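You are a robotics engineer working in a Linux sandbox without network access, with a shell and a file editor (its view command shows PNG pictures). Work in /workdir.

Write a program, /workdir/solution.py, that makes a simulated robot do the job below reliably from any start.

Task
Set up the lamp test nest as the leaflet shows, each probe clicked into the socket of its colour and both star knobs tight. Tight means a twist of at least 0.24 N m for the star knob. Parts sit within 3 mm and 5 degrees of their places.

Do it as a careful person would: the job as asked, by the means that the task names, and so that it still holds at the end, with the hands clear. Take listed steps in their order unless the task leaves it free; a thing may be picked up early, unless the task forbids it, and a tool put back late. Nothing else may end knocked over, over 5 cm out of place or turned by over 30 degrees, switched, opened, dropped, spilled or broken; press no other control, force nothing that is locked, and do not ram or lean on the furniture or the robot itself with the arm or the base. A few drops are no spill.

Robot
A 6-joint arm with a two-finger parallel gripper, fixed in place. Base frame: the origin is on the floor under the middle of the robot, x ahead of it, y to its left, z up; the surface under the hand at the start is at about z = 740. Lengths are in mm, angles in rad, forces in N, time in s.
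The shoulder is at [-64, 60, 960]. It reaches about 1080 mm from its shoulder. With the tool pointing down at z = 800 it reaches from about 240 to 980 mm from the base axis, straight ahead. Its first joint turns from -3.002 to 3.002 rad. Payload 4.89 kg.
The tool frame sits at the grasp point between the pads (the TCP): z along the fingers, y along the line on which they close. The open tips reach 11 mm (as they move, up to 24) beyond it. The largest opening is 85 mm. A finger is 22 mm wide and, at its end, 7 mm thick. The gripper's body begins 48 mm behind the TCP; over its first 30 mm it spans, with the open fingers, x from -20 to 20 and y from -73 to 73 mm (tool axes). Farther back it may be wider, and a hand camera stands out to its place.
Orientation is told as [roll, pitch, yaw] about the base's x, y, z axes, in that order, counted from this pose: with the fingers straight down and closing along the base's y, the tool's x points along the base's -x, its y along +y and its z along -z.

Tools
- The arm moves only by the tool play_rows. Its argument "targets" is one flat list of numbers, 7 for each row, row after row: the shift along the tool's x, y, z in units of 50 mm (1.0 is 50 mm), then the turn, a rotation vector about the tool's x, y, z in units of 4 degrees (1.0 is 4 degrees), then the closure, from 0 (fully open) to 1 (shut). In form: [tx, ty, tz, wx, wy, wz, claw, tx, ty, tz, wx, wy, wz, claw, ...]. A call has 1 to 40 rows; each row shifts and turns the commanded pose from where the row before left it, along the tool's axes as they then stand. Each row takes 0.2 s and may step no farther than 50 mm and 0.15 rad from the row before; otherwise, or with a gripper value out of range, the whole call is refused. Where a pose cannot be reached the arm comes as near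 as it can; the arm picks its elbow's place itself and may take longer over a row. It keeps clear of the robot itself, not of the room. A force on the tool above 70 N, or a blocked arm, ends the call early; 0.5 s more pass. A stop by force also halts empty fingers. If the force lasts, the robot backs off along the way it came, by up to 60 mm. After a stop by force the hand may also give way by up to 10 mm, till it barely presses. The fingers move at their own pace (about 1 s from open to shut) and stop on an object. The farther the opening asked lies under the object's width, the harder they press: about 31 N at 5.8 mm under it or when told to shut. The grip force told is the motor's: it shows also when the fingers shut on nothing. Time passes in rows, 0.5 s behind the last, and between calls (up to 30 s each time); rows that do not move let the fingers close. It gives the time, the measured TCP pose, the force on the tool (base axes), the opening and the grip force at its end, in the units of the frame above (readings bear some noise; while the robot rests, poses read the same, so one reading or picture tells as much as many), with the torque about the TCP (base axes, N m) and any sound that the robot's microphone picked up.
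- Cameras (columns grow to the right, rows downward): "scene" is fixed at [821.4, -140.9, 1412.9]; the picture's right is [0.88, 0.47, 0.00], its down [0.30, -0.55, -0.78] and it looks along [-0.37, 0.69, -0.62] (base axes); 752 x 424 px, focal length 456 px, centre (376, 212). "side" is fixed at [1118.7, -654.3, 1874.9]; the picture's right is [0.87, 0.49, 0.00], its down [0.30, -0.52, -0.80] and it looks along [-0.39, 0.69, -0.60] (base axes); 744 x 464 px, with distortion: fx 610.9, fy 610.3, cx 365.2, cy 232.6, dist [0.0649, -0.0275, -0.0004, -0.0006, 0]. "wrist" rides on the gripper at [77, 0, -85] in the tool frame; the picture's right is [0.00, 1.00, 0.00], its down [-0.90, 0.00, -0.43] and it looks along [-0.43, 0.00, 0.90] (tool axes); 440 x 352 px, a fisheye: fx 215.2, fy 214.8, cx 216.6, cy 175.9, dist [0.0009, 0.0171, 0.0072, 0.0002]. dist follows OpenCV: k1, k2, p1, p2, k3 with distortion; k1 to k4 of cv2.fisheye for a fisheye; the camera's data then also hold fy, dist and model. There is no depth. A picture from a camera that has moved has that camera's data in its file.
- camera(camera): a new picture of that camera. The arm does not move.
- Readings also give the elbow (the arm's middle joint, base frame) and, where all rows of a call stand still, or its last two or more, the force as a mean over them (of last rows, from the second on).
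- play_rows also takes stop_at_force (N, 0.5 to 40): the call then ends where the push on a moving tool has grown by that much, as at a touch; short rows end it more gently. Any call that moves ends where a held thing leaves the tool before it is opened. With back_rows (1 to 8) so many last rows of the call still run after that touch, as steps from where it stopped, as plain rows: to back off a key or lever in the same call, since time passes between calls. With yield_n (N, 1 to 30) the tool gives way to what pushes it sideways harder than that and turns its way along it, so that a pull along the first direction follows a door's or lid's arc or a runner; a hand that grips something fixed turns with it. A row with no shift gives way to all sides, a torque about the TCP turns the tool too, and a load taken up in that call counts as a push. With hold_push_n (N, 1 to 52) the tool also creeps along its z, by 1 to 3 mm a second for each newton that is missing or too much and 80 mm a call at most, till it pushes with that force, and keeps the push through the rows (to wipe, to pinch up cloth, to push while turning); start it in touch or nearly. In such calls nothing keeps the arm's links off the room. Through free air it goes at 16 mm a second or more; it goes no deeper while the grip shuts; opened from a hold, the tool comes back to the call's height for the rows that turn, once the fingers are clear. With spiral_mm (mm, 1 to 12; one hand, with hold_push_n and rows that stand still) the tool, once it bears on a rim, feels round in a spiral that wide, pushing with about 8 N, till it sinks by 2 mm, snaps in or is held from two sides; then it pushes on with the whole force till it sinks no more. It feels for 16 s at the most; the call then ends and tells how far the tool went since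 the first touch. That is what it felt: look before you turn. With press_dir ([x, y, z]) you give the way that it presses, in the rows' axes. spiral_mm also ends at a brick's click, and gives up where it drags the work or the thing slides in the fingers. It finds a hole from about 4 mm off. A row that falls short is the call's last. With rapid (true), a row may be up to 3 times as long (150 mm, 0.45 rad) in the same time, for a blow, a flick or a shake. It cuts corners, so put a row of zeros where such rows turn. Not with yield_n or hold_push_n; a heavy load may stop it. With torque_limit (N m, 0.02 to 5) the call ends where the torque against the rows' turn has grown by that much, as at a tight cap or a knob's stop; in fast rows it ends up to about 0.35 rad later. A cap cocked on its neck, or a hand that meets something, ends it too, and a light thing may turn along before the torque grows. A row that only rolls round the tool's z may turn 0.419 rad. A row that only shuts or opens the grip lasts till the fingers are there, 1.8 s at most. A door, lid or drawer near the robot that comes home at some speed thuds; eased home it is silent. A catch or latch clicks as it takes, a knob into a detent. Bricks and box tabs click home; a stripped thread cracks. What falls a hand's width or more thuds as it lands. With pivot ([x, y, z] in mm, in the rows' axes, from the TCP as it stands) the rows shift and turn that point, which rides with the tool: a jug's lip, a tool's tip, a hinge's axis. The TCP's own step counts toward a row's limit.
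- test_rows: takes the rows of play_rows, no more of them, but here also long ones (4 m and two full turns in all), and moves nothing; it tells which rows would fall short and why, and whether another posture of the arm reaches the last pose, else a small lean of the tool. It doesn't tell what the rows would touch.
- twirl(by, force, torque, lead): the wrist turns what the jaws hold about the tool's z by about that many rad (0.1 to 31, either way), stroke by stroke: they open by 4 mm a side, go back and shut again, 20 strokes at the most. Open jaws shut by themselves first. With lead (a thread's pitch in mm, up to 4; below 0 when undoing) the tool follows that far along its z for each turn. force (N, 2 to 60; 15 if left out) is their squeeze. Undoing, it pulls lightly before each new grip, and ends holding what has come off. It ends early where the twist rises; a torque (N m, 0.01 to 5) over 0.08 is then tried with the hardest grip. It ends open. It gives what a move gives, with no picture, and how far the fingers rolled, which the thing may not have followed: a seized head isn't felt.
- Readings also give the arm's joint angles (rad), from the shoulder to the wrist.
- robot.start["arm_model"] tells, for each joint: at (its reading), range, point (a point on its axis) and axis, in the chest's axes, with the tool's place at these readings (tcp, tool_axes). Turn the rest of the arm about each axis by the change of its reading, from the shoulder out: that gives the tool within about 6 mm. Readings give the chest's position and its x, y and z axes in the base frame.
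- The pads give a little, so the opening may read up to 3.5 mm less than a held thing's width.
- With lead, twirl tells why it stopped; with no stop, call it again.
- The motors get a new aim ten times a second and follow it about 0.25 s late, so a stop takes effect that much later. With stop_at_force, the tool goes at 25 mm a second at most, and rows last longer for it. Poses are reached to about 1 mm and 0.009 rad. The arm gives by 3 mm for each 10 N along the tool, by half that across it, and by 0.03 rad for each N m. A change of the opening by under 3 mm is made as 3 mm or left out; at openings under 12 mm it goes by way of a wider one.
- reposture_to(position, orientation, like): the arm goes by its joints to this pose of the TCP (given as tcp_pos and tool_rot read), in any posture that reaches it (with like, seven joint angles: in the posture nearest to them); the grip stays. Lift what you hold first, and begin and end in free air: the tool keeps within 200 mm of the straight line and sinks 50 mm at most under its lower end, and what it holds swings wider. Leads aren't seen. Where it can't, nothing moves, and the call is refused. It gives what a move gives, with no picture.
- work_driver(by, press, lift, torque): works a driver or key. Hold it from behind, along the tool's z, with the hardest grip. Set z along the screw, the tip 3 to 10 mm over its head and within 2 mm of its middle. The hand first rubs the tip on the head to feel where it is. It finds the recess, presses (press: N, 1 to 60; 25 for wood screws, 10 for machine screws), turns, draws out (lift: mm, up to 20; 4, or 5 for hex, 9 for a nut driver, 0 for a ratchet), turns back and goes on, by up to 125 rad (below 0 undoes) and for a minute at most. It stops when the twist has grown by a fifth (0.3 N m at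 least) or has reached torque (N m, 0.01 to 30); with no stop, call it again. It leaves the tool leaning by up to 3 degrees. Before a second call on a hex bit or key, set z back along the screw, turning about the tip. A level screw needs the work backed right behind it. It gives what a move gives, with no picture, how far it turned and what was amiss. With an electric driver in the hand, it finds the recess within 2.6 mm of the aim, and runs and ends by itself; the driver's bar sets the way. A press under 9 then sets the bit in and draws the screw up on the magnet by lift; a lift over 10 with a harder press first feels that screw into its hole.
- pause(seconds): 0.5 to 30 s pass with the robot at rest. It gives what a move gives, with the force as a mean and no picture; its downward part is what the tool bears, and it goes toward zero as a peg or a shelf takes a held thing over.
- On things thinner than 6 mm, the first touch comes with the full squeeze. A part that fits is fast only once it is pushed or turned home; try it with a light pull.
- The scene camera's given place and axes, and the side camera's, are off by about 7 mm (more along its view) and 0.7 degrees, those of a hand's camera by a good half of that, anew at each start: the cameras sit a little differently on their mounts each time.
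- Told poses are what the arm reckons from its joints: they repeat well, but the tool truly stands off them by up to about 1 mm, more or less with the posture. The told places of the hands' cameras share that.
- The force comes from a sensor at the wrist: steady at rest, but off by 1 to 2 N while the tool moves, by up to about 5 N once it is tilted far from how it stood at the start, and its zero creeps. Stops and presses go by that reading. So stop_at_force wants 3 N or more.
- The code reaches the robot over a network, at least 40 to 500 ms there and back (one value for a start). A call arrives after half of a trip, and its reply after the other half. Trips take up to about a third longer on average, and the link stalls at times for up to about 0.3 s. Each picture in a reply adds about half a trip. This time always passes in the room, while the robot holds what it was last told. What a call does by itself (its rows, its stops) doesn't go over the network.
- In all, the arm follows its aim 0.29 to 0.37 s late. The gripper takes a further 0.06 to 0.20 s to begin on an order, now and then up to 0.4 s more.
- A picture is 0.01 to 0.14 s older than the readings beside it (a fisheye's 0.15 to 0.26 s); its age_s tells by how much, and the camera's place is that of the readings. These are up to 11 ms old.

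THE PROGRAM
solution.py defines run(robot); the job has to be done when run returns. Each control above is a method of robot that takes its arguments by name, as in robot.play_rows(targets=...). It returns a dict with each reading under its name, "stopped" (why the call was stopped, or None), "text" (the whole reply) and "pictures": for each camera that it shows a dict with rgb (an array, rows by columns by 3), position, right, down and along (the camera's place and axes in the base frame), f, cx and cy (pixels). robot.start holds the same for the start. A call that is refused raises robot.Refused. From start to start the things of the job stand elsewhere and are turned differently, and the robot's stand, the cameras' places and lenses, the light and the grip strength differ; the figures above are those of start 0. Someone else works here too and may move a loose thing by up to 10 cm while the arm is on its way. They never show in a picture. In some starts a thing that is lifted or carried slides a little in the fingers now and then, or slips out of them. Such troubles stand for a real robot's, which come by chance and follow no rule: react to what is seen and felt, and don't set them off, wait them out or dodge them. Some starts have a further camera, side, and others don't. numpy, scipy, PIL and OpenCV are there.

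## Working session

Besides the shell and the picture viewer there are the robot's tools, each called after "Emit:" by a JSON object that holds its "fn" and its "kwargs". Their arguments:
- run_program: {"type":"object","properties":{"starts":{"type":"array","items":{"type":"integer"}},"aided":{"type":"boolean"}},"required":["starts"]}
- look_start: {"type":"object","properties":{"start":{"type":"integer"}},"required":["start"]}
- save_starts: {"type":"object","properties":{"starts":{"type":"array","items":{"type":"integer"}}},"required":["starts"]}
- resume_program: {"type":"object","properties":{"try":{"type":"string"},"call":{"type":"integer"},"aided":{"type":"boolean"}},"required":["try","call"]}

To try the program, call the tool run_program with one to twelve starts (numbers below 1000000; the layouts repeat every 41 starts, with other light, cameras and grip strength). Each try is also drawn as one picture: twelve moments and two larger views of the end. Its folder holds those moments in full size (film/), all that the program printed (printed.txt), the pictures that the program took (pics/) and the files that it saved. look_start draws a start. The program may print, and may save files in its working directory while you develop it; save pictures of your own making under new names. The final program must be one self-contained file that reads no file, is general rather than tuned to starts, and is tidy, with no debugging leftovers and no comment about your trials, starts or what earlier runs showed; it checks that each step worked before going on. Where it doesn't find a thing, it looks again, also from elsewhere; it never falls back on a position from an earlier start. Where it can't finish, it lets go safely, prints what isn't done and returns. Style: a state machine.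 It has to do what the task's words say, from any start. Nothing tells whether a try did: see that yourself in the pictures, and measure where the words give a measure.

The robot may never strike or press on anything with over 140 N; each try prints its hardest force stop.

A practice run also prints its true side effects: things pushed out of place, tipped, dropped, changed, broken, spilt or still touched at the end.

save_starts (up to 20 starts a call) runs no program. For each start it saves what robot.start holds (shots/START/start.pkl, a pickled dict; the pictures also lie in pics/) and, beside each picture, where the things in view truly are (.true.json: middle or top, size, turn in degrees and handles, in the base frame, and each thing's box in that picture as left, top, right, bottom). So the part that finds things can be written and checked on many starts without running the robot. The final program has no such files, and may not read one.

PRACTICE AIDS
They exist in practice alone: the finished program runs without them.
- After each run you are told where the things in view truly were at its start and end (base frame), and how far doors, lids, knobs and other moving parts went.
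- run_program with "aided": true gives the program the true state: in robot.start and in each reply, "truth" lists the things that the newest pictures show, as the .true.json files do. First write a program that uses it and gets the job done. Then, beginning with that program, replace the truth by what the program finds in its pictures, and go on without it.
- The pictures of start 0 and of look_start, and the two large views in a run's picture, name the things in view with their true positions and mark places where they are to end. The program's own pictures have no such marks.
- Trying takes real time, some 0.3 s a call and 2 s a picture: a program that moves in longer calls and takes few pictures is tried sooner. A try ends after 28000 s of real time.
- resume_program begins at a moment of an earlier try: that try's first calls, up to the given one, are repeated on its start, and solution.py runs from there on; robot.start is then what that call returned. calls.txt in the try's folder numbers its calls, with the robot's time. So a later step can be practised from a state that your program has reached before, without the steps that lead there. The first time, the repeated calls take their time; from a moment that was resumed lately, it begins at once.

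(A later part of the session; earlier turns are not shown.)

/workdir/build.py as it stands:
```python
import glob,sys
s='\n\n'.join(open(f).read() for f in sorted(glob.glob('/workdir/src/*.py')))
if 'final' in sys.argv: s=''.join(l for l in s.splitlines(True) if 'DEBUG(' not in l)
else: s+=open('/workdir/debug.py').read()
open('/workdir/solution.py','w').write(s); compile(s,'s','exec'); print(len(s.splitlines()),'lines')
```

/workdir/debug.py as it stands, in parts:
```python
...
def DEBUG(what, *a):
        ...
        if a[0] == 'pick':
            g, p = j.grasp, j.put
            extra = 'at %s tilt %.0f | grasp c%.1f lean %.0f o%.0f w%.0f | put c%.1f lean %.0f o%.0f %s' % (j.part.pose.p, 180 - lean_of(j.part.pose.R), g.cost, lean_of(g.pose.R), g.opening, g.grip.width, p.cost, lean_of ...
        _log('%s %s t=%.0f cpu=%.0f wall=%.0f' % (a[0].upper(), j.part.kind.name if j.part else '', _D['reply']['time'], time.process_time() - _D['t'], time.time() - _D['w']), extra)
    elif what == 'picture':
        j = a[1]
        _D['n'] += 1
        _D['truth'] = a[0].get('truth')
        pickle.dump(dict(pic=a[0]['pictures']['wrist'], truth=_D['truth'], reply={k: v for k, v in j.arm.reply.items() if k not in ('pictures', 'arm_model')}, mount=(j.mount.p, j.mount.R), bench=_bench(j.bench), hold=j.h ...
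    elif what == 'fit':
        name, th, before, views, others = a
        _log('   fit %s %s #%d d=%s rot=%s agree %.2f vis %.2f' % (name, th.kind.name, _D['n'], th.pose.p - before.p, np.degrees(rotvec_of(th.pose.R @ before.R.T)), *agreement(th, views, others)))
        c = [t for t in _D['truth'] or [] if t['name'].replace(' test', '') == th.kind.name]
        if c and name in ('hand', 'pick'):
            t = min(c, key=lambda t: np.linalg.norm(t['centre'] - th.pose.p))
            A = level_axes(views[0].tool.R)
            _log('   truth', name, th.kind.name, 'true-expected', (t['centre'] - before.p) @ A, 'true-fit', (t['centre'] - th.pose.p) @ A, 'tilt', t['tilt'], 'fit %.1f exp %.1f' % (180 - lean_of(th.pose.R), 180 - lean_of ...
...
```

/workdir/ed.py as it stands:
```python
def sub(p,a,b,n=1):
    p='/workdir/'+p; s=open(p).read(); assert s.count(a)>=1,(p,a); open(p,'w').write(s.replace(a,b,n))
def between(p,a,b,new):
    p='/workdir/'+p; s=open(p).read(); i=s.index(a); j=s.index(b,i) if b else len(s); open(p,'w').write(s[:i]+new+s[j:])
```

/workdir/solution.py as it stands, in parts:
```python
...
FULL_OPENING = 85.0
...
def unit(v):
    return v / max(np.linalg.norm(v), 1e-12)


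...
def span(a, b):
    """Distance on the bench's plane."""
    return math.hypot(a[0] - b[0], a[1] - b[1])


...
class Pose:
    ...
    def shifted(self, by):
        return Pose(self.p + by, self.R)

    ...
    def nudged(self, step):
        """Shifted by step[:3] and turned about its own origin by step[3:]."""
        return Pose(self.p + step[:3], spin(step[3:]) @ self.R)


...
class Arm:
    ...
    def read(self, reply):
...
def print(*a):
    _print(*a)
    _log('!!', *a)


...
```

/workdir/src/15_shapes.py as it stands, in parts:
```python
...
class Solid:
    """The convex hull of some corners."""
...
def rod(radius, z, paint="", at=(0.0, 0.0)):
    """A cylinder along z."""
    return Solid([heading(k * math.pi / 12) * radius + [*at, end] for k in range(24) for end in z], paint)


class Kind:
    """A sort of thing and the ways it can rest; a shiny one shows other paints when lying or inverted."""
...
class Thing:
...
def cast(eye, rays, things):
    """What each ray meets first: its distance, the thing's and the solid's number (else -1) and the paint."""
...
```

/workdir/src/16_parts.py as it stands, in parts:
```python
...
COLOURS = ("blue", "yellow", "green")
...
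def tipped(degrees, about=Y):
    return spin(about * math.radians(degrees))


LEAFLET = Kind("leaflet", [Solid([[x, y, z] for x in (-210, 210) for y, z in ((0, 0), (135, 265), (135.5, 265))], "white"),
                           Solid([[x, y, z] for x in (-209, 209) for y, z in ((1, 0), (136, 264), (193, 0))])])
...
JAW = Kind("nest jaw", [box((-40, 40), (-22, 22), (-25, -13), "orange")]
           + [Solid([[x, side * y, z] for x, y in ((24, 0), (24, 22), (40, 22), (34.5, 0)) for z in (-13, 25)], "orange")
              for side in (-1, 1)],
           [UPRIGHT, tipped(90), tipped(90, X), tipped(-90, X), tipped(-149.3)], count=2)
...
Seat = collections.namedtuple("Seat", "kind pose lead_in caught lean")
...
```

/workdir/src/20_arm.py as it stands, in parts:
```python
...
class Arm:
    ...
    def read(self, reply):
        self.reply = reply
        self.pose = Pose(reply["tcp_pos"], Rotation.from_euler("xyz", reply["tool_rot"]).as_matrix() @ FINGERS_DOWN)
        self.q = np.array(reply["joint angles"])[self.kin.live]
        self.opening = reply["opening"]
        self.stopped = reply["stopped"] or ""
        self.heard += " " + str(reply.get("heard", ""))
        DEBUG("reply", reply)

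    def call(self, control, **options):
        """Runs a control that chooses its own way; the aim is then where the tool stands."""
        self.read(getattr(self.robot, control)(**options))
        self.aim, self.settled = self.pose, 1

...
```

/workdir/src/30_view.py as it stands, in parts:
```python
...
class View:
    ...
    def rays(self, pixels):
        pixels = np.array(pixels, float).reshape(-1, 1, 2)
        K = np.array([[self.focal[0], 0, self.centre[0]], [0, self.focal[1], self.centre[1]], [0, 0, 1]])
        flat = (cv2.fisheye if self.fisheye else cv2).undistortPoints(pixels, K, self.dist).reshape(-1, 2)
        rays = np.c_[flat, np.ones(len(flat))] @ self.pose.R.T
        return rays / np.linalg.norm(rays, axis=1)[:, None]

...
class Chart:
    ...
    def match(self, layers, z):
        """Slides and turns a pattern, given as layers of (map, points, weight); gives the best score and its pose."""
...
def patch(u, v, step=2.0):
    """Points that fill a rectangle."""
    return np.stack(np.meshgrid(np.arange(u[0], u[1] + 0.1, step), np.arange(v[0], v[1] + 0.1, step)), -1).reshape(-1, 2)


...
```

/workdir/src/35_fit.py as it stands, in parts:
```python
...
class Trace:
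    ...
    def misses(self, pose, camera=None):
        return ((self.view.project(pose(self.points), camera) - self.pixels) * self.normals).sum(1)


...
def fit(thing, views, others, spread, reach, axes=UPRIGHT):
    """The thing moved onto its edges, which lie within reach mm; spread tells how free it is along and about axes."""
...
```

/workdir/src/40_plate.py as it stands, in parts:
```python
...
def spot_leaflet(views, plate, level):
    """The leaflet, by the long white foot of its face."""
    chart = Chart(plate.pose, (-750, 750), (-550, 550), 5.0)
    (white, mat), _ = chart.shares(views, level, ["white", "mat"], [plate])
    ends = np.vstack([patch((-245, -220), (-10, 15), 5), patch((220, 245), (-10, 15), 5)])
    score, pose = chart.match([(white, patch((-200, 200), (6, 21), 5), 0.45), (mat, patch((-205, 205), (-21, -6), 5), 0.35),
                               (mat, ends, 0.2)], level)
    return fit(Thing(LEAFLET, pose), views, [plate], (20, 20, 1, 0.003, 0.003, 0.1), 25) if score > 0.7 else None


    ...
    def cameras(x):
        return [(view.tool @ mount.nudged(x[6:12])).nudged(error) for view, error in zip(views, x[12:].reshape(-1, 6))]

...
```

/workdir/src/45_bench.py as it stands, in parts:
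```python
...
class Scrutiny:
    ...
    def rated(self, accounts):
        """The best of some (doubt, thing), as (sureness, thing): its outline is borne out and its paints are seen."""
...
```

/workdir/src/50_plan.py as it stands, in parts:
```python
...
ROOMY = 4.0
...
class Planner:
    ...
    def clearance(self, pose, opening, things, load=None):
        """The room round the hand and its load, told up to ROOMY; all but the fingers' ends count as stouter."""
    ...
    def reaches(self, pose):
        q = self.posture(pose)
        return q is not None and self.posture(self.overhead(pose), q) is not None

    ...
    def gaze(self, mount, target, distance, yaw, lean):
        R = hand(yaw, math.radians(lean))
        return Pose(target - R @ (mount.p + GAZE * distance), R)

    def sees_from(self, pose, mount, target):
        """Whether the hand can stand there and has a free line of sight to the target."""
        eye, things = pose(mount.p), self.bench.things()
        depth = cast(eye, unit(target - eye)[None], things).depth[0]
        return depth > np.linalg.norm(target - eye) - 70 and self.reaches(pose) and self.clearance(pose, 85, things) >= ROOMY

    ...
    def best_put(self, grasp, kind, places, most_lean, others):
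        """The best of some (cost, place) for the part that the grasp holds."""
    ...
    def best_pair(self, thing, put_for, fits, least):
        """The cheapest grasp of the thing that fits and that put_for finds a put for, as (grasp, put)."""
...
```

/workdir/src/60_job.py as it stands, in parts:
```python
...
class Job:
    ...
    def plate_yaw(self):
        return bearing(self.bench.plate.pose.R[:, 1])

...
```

```bash
cd /workdir && python3 build.py final && awk 'length>120{print FILENAME":"FNR": "$0}' src/*.py; python3 - <<'E'
import ast,re,collections
s=open('/workdir/solution.py').read(); t=ast.parse(s)
words=collections.Counter(re.findall(r'[A-Za-z_]\w*',s))
for n in ast.walk(t):
    if isinstance(n,(ast.FunctionDef,ast.ClassDef)) and words[n.name]<2: print('unused def',n.name)
    if isinstance(n,ast.Name) and isinstance(n.ctx,ast.Store) and words[n.id]<2: print('unused name',n.id)
    if isinstance(n,ast.Attribute) and isinstance(n.ctx,ast.Store):
        if not any(isinstance(m,ast.Attribute) and m.attr==n.attr and isinstance(m.ctx,ast.Load) for m in ast.walk(t)): print('unread attr',n.attr)
for f in ast.walk(t):
    if isinstance(f,ast.FunctionDef):
        st={n.id for n in ast.walk(f) if isinstance(n,ast.Name) and isinstance(n.ctx,ast.Store)}|{a.arg for a in f.args.args}
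        ld={n.id for n in ast.walk(f) if isinstance(n,ast.Name) and isinstance(n.ctx,ast.Load)}
        if st-ld-{'_','self'}: print(f.name,st-ld)
E
```

```text
1842 lines
src/15_shapes.py:118:         (15, [(gap + 1, tip - 38), (gap + 14, tip - 36), (gap + 31, tip - 46), (gap + 31, tip - 56), (gap + 1, tip - 50)]),
src/16_parts.py:29: LEAFLET = Kind("leaflet", [Solid([[x, y, z] for x in (-210, 210) for y, z in ((0, 0), (135, 265), (135.5, 265))], "white"),
src/16_parts.py:32: PROBES = {colour: Kind(colour + " probe", [rod(7, (-7, 15), colour), rod(2.5, (-21, -7), "gold"), rod(2, (15, 21), "gold")],
src/16_parts.py:41:            + [Solid([[x, side * y, z] for x, y in ((24, 0), (24, 22), (40, 22), (34.5, 0)) for z in (-13, 25)], "orange")
src/16_parts.py:48:             inverted=[rod(15.7, (-2.7, -2.5), "grey"), rod(8.8, (-11.5, -11.4), "white"), rod(4, (-11.55, -11.5), "hole"),
src/16_parts.py:74:           Grip(Z, 12, (-24, 0, -19), 2, line((-40, 0, -19), (-24, 0, -19), (-24, 22, -19), (-24, -22, -19)), 2.5, False)],
src/16_parts.py:88:             [Seat(JAW, Pose([-120, 0, 25]), 24, (-5, 5), 36), Seat(JAW, Pose([120, 0, 25], tipped(180, Z)), 24, (-5, 5), 36)],
src/20_arm.py:152:         self.call("play_rows", targets=still, hold_push_n=force, press_dir=[float(v) for v in way @ self.aim.R], **options)
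src/30_view.py:164:     return np.stack(np.meshgrid(np.arange(u[0], u[1] + 0.1, step), np.arange(v[0], v[1] + 0.1, step)), -1).reshape(-1, 2)
src/35_fit.py:13:         sight = cast(view.pose.p, view.rays(np.vstack([inner, outer]).clip(0, view.field.shape[::-1])), [thing, *others, *view.hand])
src/40_plate.py:22:     score, pose = chart.match([(white, patch((-200, 200), (6, 21), 5), 0.45), (mat, patch((-205, 205), (-21, -6), 5), 0.35),
src/40_plate.py:30:     votes = [sum(sample(view.shows(colour), view.project(tops).reshape(3, 4, 2)).sum(1) for view in views) for colour in COLOURS]
src/40_plate.py:42:         return np.concatenate([trace.misses(plate.pose.nudged(x[:6]), camera) for trace, camera in zip(traces, cameras(x))])
src/45_bench.py:35:         return area * sum(evidence[in_front & (sight.paint == paint)].sum() for paint, evidence in self.evidence.items())
src/45_bench.py:90:         return [(number, pose) for score, number, pose in found if score > 0.45 * best > 0 or (number == 0 and score > 0)]
src/50_plan.py:49:         lines = [(abs(roll) / 10, spin(axis * math.radians(roll)) @ unit(np.cross(axis, Z))) for roll in (0, -7, 7, -15, 15)]
src/50_plan.py:146:         return depth > np.linalg.norm(target - eye) - 70 and self.reaches(pose) and self.clearance(pose, 85, things) >= ROOMY
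src/50_plan.py:196:             options.append((min(room, *(self.clearance(grasp.pose.shifted(Z * up), opening, things) for up in (0, 14))), gap))
src/50_plan.py:246:         return self.best_pair(thing, lambda grasp: self.best_put(grasp, thing.kind, places, seat.lean + 1, others), fits, least)
src/50_plan.py:257:                 cost = (110 - room) / 20 + abs(span(spot, self.kin.foot) - 560) / 100 + span(spot, bench.plate.pose.p) / 500
src/50_plan.py:288:         """A stroke of the shut fingertips over the thing's top that rolls or tips it toward more room, as (from, to)."""
src/60_job.py:146:             pose = self.planner.gaze(self.mount, bench.plate.pose.p, distance, self.plate_yaw() + math.radians(turn), lean)
unused def __matmul__
unused def __call__
unread attr reply
```

```bash
cd /workdir && cp -r src old/src_dev21 && python3 - <<'E'
from ed import sub,between
sub('src/20_arm.py','        self.reply = reply\n','')
sub('debug.py','j.arm.reply.items()',"_D['reply'].items()")
sub('src/15_shapes.py','''(gap + 31, tip - 46), (gap + 31, tip - 56), (gap + 1, tip - 50)]),''','''(gap + 31, tip - 46), (gap + 31, tip - 56),
              (gap + 1, tip - 50)]),''')
between('src/16_parts.py','LEAFLET = ','RACKS = ','''LEAFLET = Kind("leaflet",
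               [Solid([[x, y, z] for x in (-210, 210) for y, z in ((0, 0), (135, 265), (135.5, 265))], "white"),
                Solid([[x, y, z] for x in (-209, 209) for y, z in ((1, 0), (136, 264), (193, 0))])])
''')
between('src/16_parts.py','PROBES = ','POST = ','''PROBES = {colour: Kind(colour + " probe",
                       [rod(7, (-7, 15), colour), rod(2.5, (-21, -7), "gold"), rod(2, (15, 21), "gold")],
                       [tipped(90), UPRIGHT], turned=True) for colour in COLOURS}
''')
sub('src/16_parts.py','''(34.5, 0)) for z in (-13, 25)], "orange")
              for side in (-1, 1)],''','''(34.5, 0)) for z in (-13, 25)],
                    "orange") for side in (-1, 1)],''')
sub('src/16_parts.py','''rod(8.8, (-11.5, -11.4), "white"), rod(4, (-11.55, -11.5), "hole"),
                      rod(16.5''','''rod(8.8, (-11.5, -11.4), "white"),
                      rod(4, (-11.55, -11.5), "hole"), rod(16.5''')
sub('src/16_parts.py','''(-24, 22, -19), (-24, -22, -19)), 2.5, False)],''','''(-24, 22, -19), (-24, -22, -19)),
               2.5, False)],''')
sub('src/16_parts.py','''(-5, 5), 36), Seat(JAW, Pose([120''','''(-5, 5), 36),
             Seat(JAW, Pose([120''')
sub('src/20_arm.py','''        self.call("play_rows", targets=still, hold_push_n=force, press_dir=[float(v) for v in way @ self.aim.R], **options)''',
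 '''        self.call("play_rows", targets=still, hold_push_n=force, press_dir=(way @ self.aim.R).tolist(), **options)''')
sub('src/30_view.py','''    return np.stack(np.meshgrid(np.arange(u[0], u[1] + 0.1, step), np.arange(v[0], v[1] + 0.1, step)), -1).reshape(-1, 2)''',
'''    grid = np.meshgrid(np.arange(u[0], u[1] + 0.1, step), np.arange(v[0], v[1] + 0.1, step))
    return np.stack(grid, -1).reshape(-1, 2)''')
sub('src/35_fit.py','''        sight = cast(view.pose.p, view.rays(np.vstack([inner, outer]).clip(0, view.field.shape[::-1])), [thing, *others, *view.hand])''',
'''        rays = view.rays(np.vstack([inner, outer]).clip(0, view.field.shape[::-1]))
        sight = cast(view.pose.p, rays, [thing, *others, *view.hand])''')
between('src/40_plate.py','    score, pose = chart.match([(white, patch((-200','    return fit(Thing(LEAFLET','''    score, pose = chart.match([(white, patch((-200, 200), (6, 21), 5), 0.45),
                               (mat, patch((-205, 205), (-21, -6), 5), 0.35), (mat, ends, 0.2)], level)
''')
sub('src/40_plate.py','''.sum(1) for view in views) for colour in COLOURS]''','''.sum(1) for view in views)
             for colour in COLOURS]''')
sub('src/40_plate.py','''        return np.concatenate([trace.misses(plate.pose.nudged(x[:6]), camera) for trace, camera in zip(traces, cameras(x))])''',
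'''        pose = plate.pose.nudged(x[:6])
        return np.concatenate([trace.misses(pose, camera) for trace, camera in zip(traces, cameras(x))])''')
sub('src/45_bench.py','''        return area * sum(evidence[in_front & (sight.paint == paint)].sum() for paint, evidence in self.evidence.items())''',
'''        return area * sum(signs[in_front & (sight.paint == paint)].sum() for paint, signs in self.evidence.items())''')
sub('src/45_bench.py','''        return [(number, pose) for score, number, pose in found if score > 0.45 * best > 0 or (number == 0 and score > 0)]''',
'''        return [(number, pose) for score, number, pose in found if score > 0 and (score > 0.45 * best or number == 0)]''')
sub('src/50_plan.py','''@ unit(np.cross(axis, Z))) for roll in (0, -7, 7, -15, 15)]''','''@ unit(np.cross(axis, Z)))
                 for roll in (0, -7, 7, -15, 15)]''')
sub('src/50_plan.py','''        depth = cast(eye, unit(target - eye)[None], things).depth[0]
        return depth > np.linalg.norm(target - eye) - 70 and self.reaches(pose) and self.clearance(pose, 85, things) >= ROOMY''',
'''        in_sight = cast(eye, unit(target - eye)[None], things).depth[0] > np.linalg.norm(target - eye) - 70
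        return in_sight and self.reaches(pose) and self.clearance(pose, FULL_OPENING, things) >= ROOMY''')
sub('src/50_plan.py','''            options.append((min(room, *(self.clearance(grasp.pose.shifted(Z * up), opening, things) for up in (0, 14))), gap))''',
'''            rooms = [self.clearance(grasp.pose.shifted(Z * up), opening, things) for up in (0, 14)]
            options.append((min(room, *rooms), gap))''')
sub('src/50_plan.py','''        return self.best_pair(thing, lambda grasp: self.best_put(grasp, thing.kind, places, seat.lean + 1, others), fits, least)''',
'''        def put_for(grasp):
            return self.best_put(grasp, thing.kind, places, seat.lean + 1, others)

        return self.best_pair(thing, put_for, fits, least)''')
sub('src/50_plan.py','''                cost = (110 - room) / 20 + abs(span(spot, self.kin.foot) - 560) / 100 + span(spot, bench.plate.pose.p) / 500
                rated.append((cost, spot))''','''                awkward = abs(span(spot, self.kin.foot) - 560) / 100 + span(spot, bench.plate.pose.p) / 500
                rated.append(((110 - room) / 20 + awkward, spot))''')
sub('src/50_plan.py','''A stroke of the shut fingertips over the thing's top that rolls or tips it toward more room, as (from, to).''','''The ends of a stroke of the shut fingertips over the thing's top that rolls or tips it toward more room.''')
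sub('src/60_job.py','''            pose = self.planner.gaze(self.mount, bench.plate.pose.p, distance, self.plate_yaw() + math.radians(turn), lean)
''','''            yaw = self.plate_yaw() + math.radians(turn)
            pose = self.planner.gaze(self.mount, bench.plate.pose.p, distance, yaw, lean)
''')
E
python3 build.py final; awk 'length>120{print FILENAME":"FNR": "$0}' solution.py; python3 build.py
```

```text
1856 lines
1933 lines
```

Emit:
{"fn": "run_program", "kwargs": {"starts": [2000,2001,2002,2003,2004,2005,2006,2007,2008,2009,2010,2011], "aided": false}}

```text
start 2000: the program ran to its end; ended at 1072 s after 334 calls; force stops 0; side effects: none; picture: runs/029_start2000/film.png
truly, at the start (base frame, mm): rest post middle [390.0, 601.0, 759.0], turned -2.0 degrees; nest jaw middle [741.0, 327.0, 765.0], turned 133.0 degrees; rest post middle [217.0, 646.0, 759.0], turned -127.0 degrees; nest jaw middle [728.0, 100.0, 765.0], turned -126.0 degrees; blue test probe middle [394.0, 425.0, 747.0], turned 94.0 degrees; yellow test probe middle [598.0, 560.0, 747.0], turned -126.0 degrees; green test probe middle [423.0, 646.0, 757.0], turned 91.0 degrees; star knob middle [702.0, 447.0, 751.0], turned 90.0 degrees; star knob middle [840.0, 305.0, 751.0], turned 56.0 degrees; post rack middle [246.0, 651.0, 752.0], turned -6.0 degrees; probe rack middle [463.0, 692.0, 752.0], turned -51.0 degrees
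truly, at the end (base frame, mm): rest post middle [477.0, 480.0, 776.0], turned 29.0 degrees; nest jaw middle [445.0, 545.0, 781.0], turned -45.0 degrees; rest post middle [550.0, 406.0, 776.0], turned -96.0 degrees; nest jaw middle [616.0, 375.0, 781.0], turned 135.0 degrees; blue test probe middle [526.0, 504.0, 778.0], turned -153.0 degrees; yellow test probe middle [550.0, 479.0, 779.0], turned -138.0 degrees; green test probe middle [574.0, 456.0, 778.0], turned -131.0 degrees; star knob middle [431.0, 559.0, 779.0], turned 130.0 degrees; star knob middle [629.0, 361.0, 779.0], turned 74.0 degrees; probe rack middle [463.0, 692.0, 752.0], turned -51.0 degrees; leaflet middle [807.0, 606.0, 873.0], turned -47.0 degrees; post rack middle [246.0, 651.0, 752.0], turned -6.0 degrees
Setback in bring: the arm was stopped on its way: stopped in row 19: the held thing left the tool; the commanded pose is now the measured one
Setback in bring: the arm was stopped on its way: stopped in row 12: the held thing left the tool; the commanded pose is now the measured one
The nest is set up.

start 2001: the program ran to its end; ended at 991 s after 302 calls; force stops 0; side effects: none; picture: runs/029_start2001/film.png
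truly, at the start (base frame, mm): rest post middle [342.0, 668.0, 759.0], turned 128.0 degrees; nest jaw middle [560.0, 298.0, 765.0], turned 83.0 degrees; rest post middle [588.0, 756.0, 759.0], turned -5.0 degrees; nest jaw middle [678.0, 606.0, 765.0], turned -130.0 degrees; blue test probe middle [392.0, 782.0, 750.0], turned -77.0 degrees; yellow test probe middle [266.0, 735.0, 747.0], turned -33.0 degrees; green test probe middle [624.0, 653.0, 747.0], turned -43.0 degrees; star knob middle [684.0, 295.0, 751.0], turned -100.0 degrees; star knob middle [864.0, 419.0, 751.0], turned 169.0 degrees
truly, at the end (base frame, mm): rest post middle [477.0, 621.0, 776.0], turned 173.0 degrees; nest jaw middle [616.0, 516.0, 781.0], turned 135.0 degrees; rest post middle [550.0, 547.0, 776.0], turned 39.0 degrees; nest jaw middle [445.0, 686.0, 781.0], turned -45.0 degrees; blue test probe middle [526.0, 645.0, 778.0], turned -160.0 degrees; yellow test probe middle [550.0, 621.0, 778.0], turned -141.0 degrees; green test probe middle [574.0, 596.0, 778.0], turned -136.0 degrees; star knob middle [431.0, 700.0, 779.0], turned -63.0 degrees; star knob middle [629.0, 502.0, 779.0], turned -113.0 degrees; probe rack middle [408.0, 827.0, 752.0], turned -65.0 degrees; leaflet middle [775.0, 764.0, 873.0], turned -44.0 degrees; post rack middle [308.0, 852.0, 752.0], turned -45.0 degrees
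The nest is set up.

start 2002: the program ran to its end; ended at 1234 s after 432 calls; force stops 0; side effects: none; picture: runs/029_start2002/film.png
truly, at the start (base frame, mm): rest post middle [271.0, 705.0, 759.0], turned 158.0 degrees; nest jaw middle [505.0, 258.0, 765.0], turned 145.0 degrees; rest post middle [259.0, 658.0, 759.0], turned 62.0 degrees; nest jaw middle [732.0, 435.0, 765.0], turned -109.0 degrees; blue test probe middle [292.0, 590.0, 747.0], turned -146.0 degrees; yellow test probe middle [467.0, 593.0, 751.0], turned 139.0 degrees; green test probe middle [464.0, 717.0, 747.0], turned -167.0 degrees; star knob middle [776.0, 254.0, 751.0], turned 122.0 degrees; star knob middle [796.0, 82.0, 751.0], turned 56.0 degrees; post rack middle [343.0, 675.0, 752.0], turned -45.0 degrees; probe rack middle [407.0, 612.0, 752.0], turned -45.0 degrees
truly, at the end (base frame, mm): rest post middle [586.0, 371.0, 776.0], turned 161.0 degrees; nest jaw middle [481.0, 510.0, 781.0], turned -45.0 degrees; rest post middle [512.0, 444.0, 776.0], turned -139.0 degrees; nest jaw middle [651.0, 339.0, 781.0], turned 135.0 degrees; blue test probe middle [561.0, 468.0, 778.0], turned -150.0 degrees; yellow test probe middle [585.0, 444.0, 778.0], turned -158.0 degrees; green test probe middle [610.0, 420.0, 778.0], turned -129.0 degrees; star knob middle [467.0, 523.0, 779.0], turned 170.0 degrees; star knob middle [665.0, 325.0, 779.0], turned 69.0 degrees; probe rack middle [407.0, 612.0, 752.0], turned -45.0 degrees; leaflet middle [699.0, 725.0, 873.0], turned -39.0 degrees; post rack middle [343.0, 675.0, 752.0], turned -45.0 degrees
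Setback in bring: the arm was stopped on its way: stopped in row 7: the held thing left the tool; the commanded pose is now the measured one
Setback in bring: the arm was stopped on its way: stopped in row 27: the held thing left the tool; the commanded pose is now the measured one
Setback in bring: the arm was stopped on its way: stopped in row 5: the held thing left the tool; the commanded pose is now the measured one
Setback in bring: the arm was stopped on its way: stopped in row 5: the held thing left the tool; the commanded pose is now the measured one
Setback in bring: the arm was stopped on its way: stopped in row 20: the held thing left the tool; the commanded pose is now the measured one
The nest is set up.

start 2003: the program ran to its end; ended at 947 s after 301 calls; force stops 0; side effects: none; picture: runs/029_start2003/film.png
truly, at the start (base frame, mm): rest post middle [219.0, 665.0, 759.0], turned -59.0 degrees; nest jaw middle [548.0, 178.0, 765.0], turned -93.0 degrees; rest post middle [248.0, 735.0, 759.0], turned -160.0 degrees; nest jaw middle [784.0, 268.0, 765.0], turned -84.0 degrees; blue test probe middle [650.0, 456.0, 751.0], turned 41.0 degrees; yellow test probe middle [351.0, 677.0, 747.0], turned 126.0 degrees; green test probe middle [291.0, 577.0, 747.0], turned 100.0 degrees; star knob middle [798.0, 508.0, 751.0], turned 114.0 degrees; star knob middle [475.0, 310.0, 751.0], turned -48.0 degrees; probe rack middle [370.0, 651.0, 752.0], turned -53.0 degrees; post rack middle [308.0, 711.0, 752.0], turned -45.0 degrees; leaflet middle [653.0, 755.0, 873.0], turned -44.0 degrees
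truly, at the end (base frame, mm): rest post middle [477.0, 479.0, 776.0], turned -29.0 degrees; nest jaw middle [446.0, 545.0, 781.0], turned -45.0 degrees; rest post middle [550.0, 406.0, 776.0], turned -130.0 degrees; nest jaw middle [616.0, 375.0, 781.0], turned 135.0 degrees; blue test probe middle [526.0, 503.0, 779.0], turned -163.0 degrees; yellow test probe middle [550.0, 479.0, 778.0], turned -93.0 degrees; green test probe middle [574.0, 455.0, 778.0], turned 17.0 degrees; star knob middle [629.0, 361.0, 779.0], turned 46.0 degrees; star knob middle [431.0, 559.0, 779.0], turned -11.0 degrees; probe rack middle [370.0, 651.0, 752.0], turned -53.0 degrees; leaflet middle [653.0, 755.0, 873.0], turned -44.0 degrees; post rack middle [308.0, 711.0, 752.0], turned -45.0 degrees
The nest is set up.

start 2004: the program ran to its end; ended at 1032 s after 336 calls; force stops 0; side effects: none; picture: runs/029_start2004/film.png
truly, at the start (base frame, mm): rest post middle [401.0, 458.0, 750.0], turned 136.0 degrees; nest jaw middle [762.0, 353.0, 765.0], turned 118.0 degrees; rest post middle [350.0, 466.0, 759.0], turned 74.0 degrees; nest jaw middle [671.0, 222.0, 765.0], turned -174.0 degrees; blue test probe middle [475.0, 637.0, 747.0], turned 0.0 degrees; yellow test probe middle [235.0, 809.0, 747.0], turned -168.0 degrees; green test probe middle [434.0, 686.0, 747.0], turned 148.0 degrees; star knob middle [837.0, 514.0, 751.0], turned -88.0 degrees; star knob middle [592.0, 521.0, 751.0], turned -75.0 degrees
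truly, at the end (base frame, mm): rest post middle [441.0, 515.0, 776.0], turned 12.0 degrees; nest jaw middle [410.0, 580.0, 781.0], turned -45.0 degrees; rest post middle [515.0, 441.0, 776.0], turned 105.0 degrees; nest jaw middle [580.0, 410.0, 781.0], turned 135.0 degrees; blue test probe middle [491.0, 539.0, 778.0], turned -158.0 degrees; yellow test probe middle [515.0, 515.0, 778.0], turned -160.0 degrees; green test probe middle [539.0, 491.0, 778.0], turned -154.0 degrees; star knob middle [594.0, 396.0, 779.0], turned -5.0 degrees; star knob middle [396.0, 594.0, 779.0], turned -70.0 degrees; probe rack middle [336.0, 682.0, 752.0], turned -45.0 degrees; leaflet middle [634.0, 753.0, 873.0], turned -32.0 degrees; post rack middle [272.0, 746.0, 752.0], turned -45.0 degrees
The nest is set up.

start 2005: the program ran to its end; ended at 1046 s after 312 calls; force stops 0; side effects: none; picture: runs/029_start2005/film.png
truly, at the start (base frame, mm): rest post middle [253.0, 820.0, 759.0], turned -102.0 degrees; nest jaw middle [699.0, 428.0, 765.0], turned -89.0 degrees; rest post middle [317.0, 809.0, 759.0], turned 73.0 degrees; nest jaw middle [654.0, 305.0, 765.0], turned 64.0 degrees; blue test probe middle [263.0, 607.0, 747.0], turned -1.0 degrees; yellow test probe middle [166.0, 744.0, 747.0], turned 76.0 degrees; green test probe middle [447.0, 667.0, 747.0], turned 16.0 degrees; star knob middle [718.0, 123.0, 751.0], turned 174.0 degrees; star knob middle [583.0, 554.0, 751.0], turned 50.0 degrees
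truly, at the end (base frame, mm): rest post middle [515.0, 441.0, 776.0], turned -72.0 degrees; nest jaw middle [410.0, 580.0, 781.0], turned -45.0 degrees; rest post middle [441.0, 515.0, 776.0], turned 118.0 degrees; nest jaw middle [580.0, 410.0, 781.0], turned 135.0 degrees; blue test probe middle [491.0, 539.0, 778.0], turned -158.0 degrees; yellow test probe middle [515.0, 515.0, 779.0], turned 29.0 degrees; green test probe middle [539.0, 491.0, 778.0], turned -152.0 degrees; star knob middle [594.0, 396.0, 779.0], turned 150.0 degrees; star knob middle [396.0, 594.0, 779.0], turned 85.0 degrees; probe rack middle [336.0, 682.0, 752.0], turned -45.0 degrees; post rack middle [272.0, 746.0, 752.0], turned -45.0 degrees; leaflet middle [788.0, 617.0, 873.0], turned -37.0 degrees
Setback in bring: the arm was stopped on its way: stopped in row 5: the held thing left the tool; the commanded pose is now the measured one
Setback in bring: the arm was stopped on its way: stopped in row 10: the held thing left the tool; the commanded pose is now the measured one
The nest is set up.

start 2006: the program ran to its end; ended at 964 s after 307 calls; force stops 0; side effects: none; picture: runs/029_start2006/film.png
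truly, at the start (base frame, mm): rest post middle [168.0, 721.0, 759.0], turned -53.0 degrees; nest jaw middle [291.0, 395.0, 765.0], turned 114.0 degrees; rest post middle [234.0, 721.0, 759.0], turned -35.0 degrees; nest jaw middle [452.0, 318.0, 765.0], turned -42.0 degrees; blue test probe middle [320.0, 799.0, 747.0], turned 164.0 degrees; yellow test probe middle [361.0, 750.0, 747.0], turned 42.0 degrees; green test probe middle [381.0, 640.0, 753.0], turned 28.0 degrees; star knob middle [581.0, 330.0, 751.0], turned 168.0 degrees; star knob middle [530.0, 520.0, 751.0], turned 133.0 degrees
truly, at the end (base frame, mm): rest post middle [444.0, 441.0, 776.0], turned -23.0 degrees; nest jaw middle [339.0, 580.0, 781.0], turned -45.0 degrees; rest post middle [371.0, 515.0, 776.0], turned 10.0 degrees; nest jaw middle [510.0, 410.0, 781.0], turned 135.0 degrees; blue test probe middle [420.0, 539.0, 778.0], turned -160.0 degrees; yellow test probe middle [444.0, 515.0, 778.0], turned -136.0 degrees; green test probe middle [468.0, 491.0, 778.0], turned -130.0 degrees; star knob middle [523.0, 396.0, 779.0], turned -172.0 degrees; star knob middle [325.0, 594.0, 779.0], turned 178.0 degrees; probe rack middle [265.0, 682.0, 752.0], turned -45.0 degrees; leaflet middle [694.0, 665.0, 873.0], turned -48.0 degrees; post rack middle [188.0, 784.0, 752.0], turned -35.0 degrees
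Setback in bring: the arm was stopped on its way: stopped in row 5: the held thing left the tool; the commanded pose is now the measured one
The star knob is not where it was.
The nest is set up.

start 2007: the program ran to its end; ended at 928 s after 305 calls; force stops 0; side effects: none; picture: runs/029_start2007/film.png
truly, at the start (base frame, mm): rest post middle [425.0, 627.0, 759.0], turned 179.0 degrees; nest jaw middle [740.0, 256.0, 765.0], turned 121.0 degrees; rest post middle [479.0, 634.0, 759.0], turned 85.0 degrees; nest jaw middle [661.0, 501.0, 765.0], turned -48.0 degrees; blue test probe middle [540.0, 617.0, 747.0], turned 71.0 degrees; yellow test probe middle [507.0, 381.0, 753.0], turned -146.0 degrees; green test probe middle [270.0, 793.0, 747.0], turned 98.0 degrees; star knob middle [476.0, 284.0, 751.0], turned 156.0 degrees; star knob middle [563.0, 274.0, 751.0], turned 53.0 degrees; probe rack middle [371.0, 647.0, 752.0], turned -45.0 degrees
truly, at the end (base frame, mm): rest post middle [550.0, 406.0, 776.0], turned 89.0 degrees; nest jaw middle [615.0, 375.0, 781.0], turned 135.0 degrees; rest post middle [477.0, 479.0, 776.0], turned 100.0 degrees; nest jaw middle [445.0, 545.0, 781.0], turned -45.0 degrees; blue test probe middle [526.0, 503.0, 778.0], turned -148.0 degrees; yellow test probe middle [550.0, 479.0, 778.0], turned -137.0 degrees; green test probe middle [574.0, 455.0, 778.0], turned 17.0 degrees; star knob middle [431.0, 559.0, 779.0], turned -166.0 degrees; star knob middle [629.0, 361.0, 779.0], turned 59.0 degrees; probe rack middle [371.0, 647.0, 752.0], turned -45.0 degrees; leaflet middle [670.0, 739.0, 873.0], turned -43.0 degrees; post rack middle [308.0, 711.0, 752.0], turned -45.0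 degrees
Setback in bring: the arm was stopped on its way: stopped in row 7: the held thing left the tool; the commanded pose is now the measured one
The nest is set up.

start 2008: the program ran to its end; ended at 1162 s after 336 calls; force stops 0; side effects: none; picture: runs/029_start2008/film.png
truly, at the start (base frame, mm): rest post middle [361.0, 485.0, 759.0], turned 88.0 degrees; nest jaw middle [712.0, 446.0, 765.0], turned 64.0 degrees; rest post middle [439.0, 490.0, 759.0], turned 158.0 degrees; nest jaw middle [794.0, 206.0, 765.0], turned -55.0 degrees; blue test probe middle [622.0, 482.0, 747.0], turned 173.0 degrees; yellow test probe middle [465.0, 674.0, 747.0], turned 139.0 degrees; green test probe middle [524.0, 633.0, 747.0], turned -7.0 degrees; star knob middle [518.0, 279.0, 751.0], turned -63.0 degrees; star knob middle [683.0, 182.0, 751.0], turned -141.0 degrees; probe rack middle [448.0, 616.0, 752.0], turned -49.0 degrees; post rack middle [378.0, 640.0, 752.0], turned -45.0 degrees
truly, at the end (base frame, mm): rest post middle [621.0, 335.0, 776.0], turned 102.0 degrees; nest jaw middle [516.0, 474.0, 781.0], turned -45.0 degrees; rest post middle [547.0, 409.0, 776.0], turned 53.0 degrees; nest jaw middle [686.0, 305.0, 781.0], turned 134.0 degrees; blue test probe middle [597.0, 433.0, 778.0], turned -136.0 degrees; yellow test probe middle [621.0, 409.0, 778.0], turned 157.0 degrees; green test probe middle [645.0, 385.0, 778.0], turned -130.0 degrees; star knob middle [502.0, 488.0, 779.0], turned -31.0 degrees; star knob middle [700.0, 290.0, 779.0], turned -133.0 degrees; probe rack middle [448.0, 616.0, 752.0], turned -49.0 degrees; post rack middle [378.0, 640.0, 752.0], turned -45.0 degrees; leaflet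 middle [878.0, 549.0, 873.0], turned -50.0 degrees
Setback in pick: the fingers closed to 0.0 mm, not on the blue probe
The blue probe is not where it was.
The nest is set up.

start 2009: the program ran to its end; ended at 1019 s after 311 calls; force stops 1, the hardest at 70 N; side effects: none; picture: runs/029_start2009/film.png
truly, at the start (base frame, mm): rest post middle [526.0, 677.0, 759.0], turned -70.0 degrees; nest jaw middle [734.0, 274.0, 765.0], turned -139.0 degrees; rest post middle [477.0, 730.0, 759.0], turned 6.0 degrees; nest jaw middle [673.0, 572.0, 765.0], turned 136.0 degrees; blue test probe middle [232.0, 847.0, 747.0], turned 19.0 degrees; yellow test probe middle [255.0, 914.0, 747.0], turned -133.0 degrees; green test probe middle [582.0, 621.0, 747.0], turned 125.0 degrees; star knob middle [397.0, 347.0, 751.0], turned 18.0 degrees; star knob middle [762.0, 437.0, 751.0], turned 2.0 degrees
truly, at the end (base frame, mm): rest post middle [441.0, 585.0, 776.0], turned -24.0 degrees; nest jaw middle [580.0, 481.0, 781.0], turned 135.0 degrees; rest post middle [515.0, 512.0, 776.0], turned 37.0 degrees; nest jaw middle [410.0, 651.0, 781.0], turned -45.0 degrees; blue test probe middle [491.0, 609.0, 778.0], turned -140.0 degrees; yellow test probe middle [515.0, 585.0, 778.0], turned -122.0 degrees; green test probe middle [539.0, 561.0, 778.0], turned -107.0 degrees; star knob middle [396.0, 665.0, 779.0], turned 69.0 degrees; star knob middle [594.0, 467.0, 779.0], turned 26.0 degrees; probe rack middle [336.0, 753.0, 752.0], turned -45.0 degrees; leaflet middle [711.0, 757.0, 873.0], turned -41.0 degrees; post rack middle [272.0, 817.0, 752.0], turned -45.0 degrees
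The nest is set up.

start 2010: the program ran to its end; ended at 978 s after 318 calls; force stops 0; side effects: none; picture: runs/029_start2010/film.png
truly, at the start (base frame, mm): rest post middle [209.0, 817.0, 759.0], turned -53.0 degrees; nest jaw middle [685.0, 265.0, 765.0], turned 156.0 degrees; rest post middle [462.0, 727.0, 759.0], turned 96.0 degrees; nest jaw middle [808.0, 432.0, 765.0], turned -15.0 degrees; blue test probe middle [306.0, 526.0, 747.0], turned -134.0 degrees; yellow test probe middle [330.0, 591.0, 752.0], turned 150.0 degrees; green test probe middle [309.0, 830.0, 747.0], turned -125.0 degrees; star knob middle [765.0, 282.0, 751.0], turned -44.0 degrees; star knob middle [642.0, 543.0, 751.0], turned -109.0 degrees; probe rack middle [336.0, 682.0, 752.0], turned -45.0 degrees
truly, at the end (base frame, mm): rest post middle [515.0, 441.0, 776.0], turned -23.0 degrees; nest jaw middle [410.0, 580.0, 781.0], turned -45.0 degrees; rest post middle [441.0, 515.0, 776.0], turned 141.0 degrees; nest jaw middle [580.0, 410.0, 781.0], turned 135.0 degrees; blue test probe middle [491.0, 539.0, 778.0], turned -161.0 degrees; yellow test probe middle [515.0, 515.0, 778.0], turned -140.0 degrees; green test probe middle [539.0, 491.0, 778.0], turned -143.0 degrees; star knob middle [594.0, 396.0, 779.0], turned -21.0 degrees; star knob middle [396.0, 594.0, 779.0], turned -71.0 degrees; probe rack middle [336.0, 682.0, 752.0], turned -45.0 degrees; leaflet middle [696.0, 728.0, 873.0], turned -37.0 degrees; post rack middle [272.0, 746.0, 752.0], turned -45.0 degrees
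The nest is set up.

start 2011: the program ran to its end; ended at 1066 s after 372 calls; force stops 0; side effects: none; picture: runs/029_start2011/film.png
truly, at the start (base frame, mm): rest post middle [592.0, 661.0, 759.0], turned -131.0 degrees; nest jaw middle [521.0, 343.0, 765.0], turned -62.0 degrees; rest post middle [547.0, 600.0, 759.0], turned 76.0 degrees; nest jaw middle [674.0, 83.0, 765.0], turned 175.0 degrees; blue test probe middle [342.0, 569.0, 747.0], turned -110.0 degrees; yellow test probe middle [412.0, 756.0, 747.0], turned -159.0 degrees; green test probe middle [324.0, 606.0, 747.0], turned 141.0 degrees; star knob middle [824.0, 364.0, 751.0], turned 156.0 degrees; star knob middle [1028.0, 212.0, 751.0], turned -162.0 degrees
truly, at the end (base frame, mm): rest post middle [656.0, 371.0, 776.0], turned -110.0 degrees; nest jaw middle [552.0, 509.0, 781.0], turned -45.0 degrees; rest post middle [583.0, 444.0, 776.0], turned 0.0 degrees; nest jaw middle [722.0, 340.0, 781.0], turned 135.0 degrees; blue test probe middle [632.0, 468.0, 778.0], turned -160.0 degrees; yellow test probe middle [656.0, 444.0, 778.0], turned 135.0 degrees; green test probe middle [680.0, 420.0, 779.0], turned -110.0 degrees; star knob middle [537.0, 523.0, 779.0], turned 179.0 degrees; star knob middle [735.0, 325.0, 779.0], turned -159.0 degrees; probe rack middle [477.0, 612.0, 752.0], turned -45.0 degrees; leaflet middle [810.0, 670.0, 873.0], turned -36.0 degrees; post rack middle [414.0, 675.0, 752.0], turned -45.0 degrees
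Setback in bring: the arm was stopped on its way: stopped in row 7: the held thing left the tool; the commanded pose is now the measured one
Setback in bring: the arm was stopped on its way: stopped in row 4: the held thing left the tool; the commanded pose is now the measured one
Setback in bring: the arm was stopped on its way: stopped in row 5: the held thing left the tool; the commanded pose is now the measured one
Setback in bring: the arm was stopped on its way: stopped in row 4: the held thing left the tool; the commanded pose is now the measured one
The nest is set up.
```

```bash
cd /workdir && export OMP_NUM_THREADS=1 OPENBLAS_NUM_THREADS=1 && cp solution.py old/solution_dev_last.py && python3 build.py final && wc -l solution.py && grep -n -i "debug\|start [0-9]\|trial\|truth\|open(\|pickle\|TODO" solution.py | head -20; ls src; python3 -c "import ast;ast.parse(open('solution.py').read())"
```

```text
1856 lines
1856 solution.py
925:        def merit(trial):
926:            return self.support(trial) - weight * max(abs(min(self.gap(trial), self.height(trial))) - 1, 0)
930:            trial = Thing(self.kind, (thing.pose @ middle).nudged(dice.normal(size=6) * spread * size) @ middle.inv())
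931:            best, thing = max((best, thing), (merit(trial), trial), key=first)
00_head.py
10_geom.py
15_shapes.py
16_parts.py
20_arm.py
30_view.py
35_fit.py
40_plate.py
45_bench.py
50_plan.py
60_job.py
```

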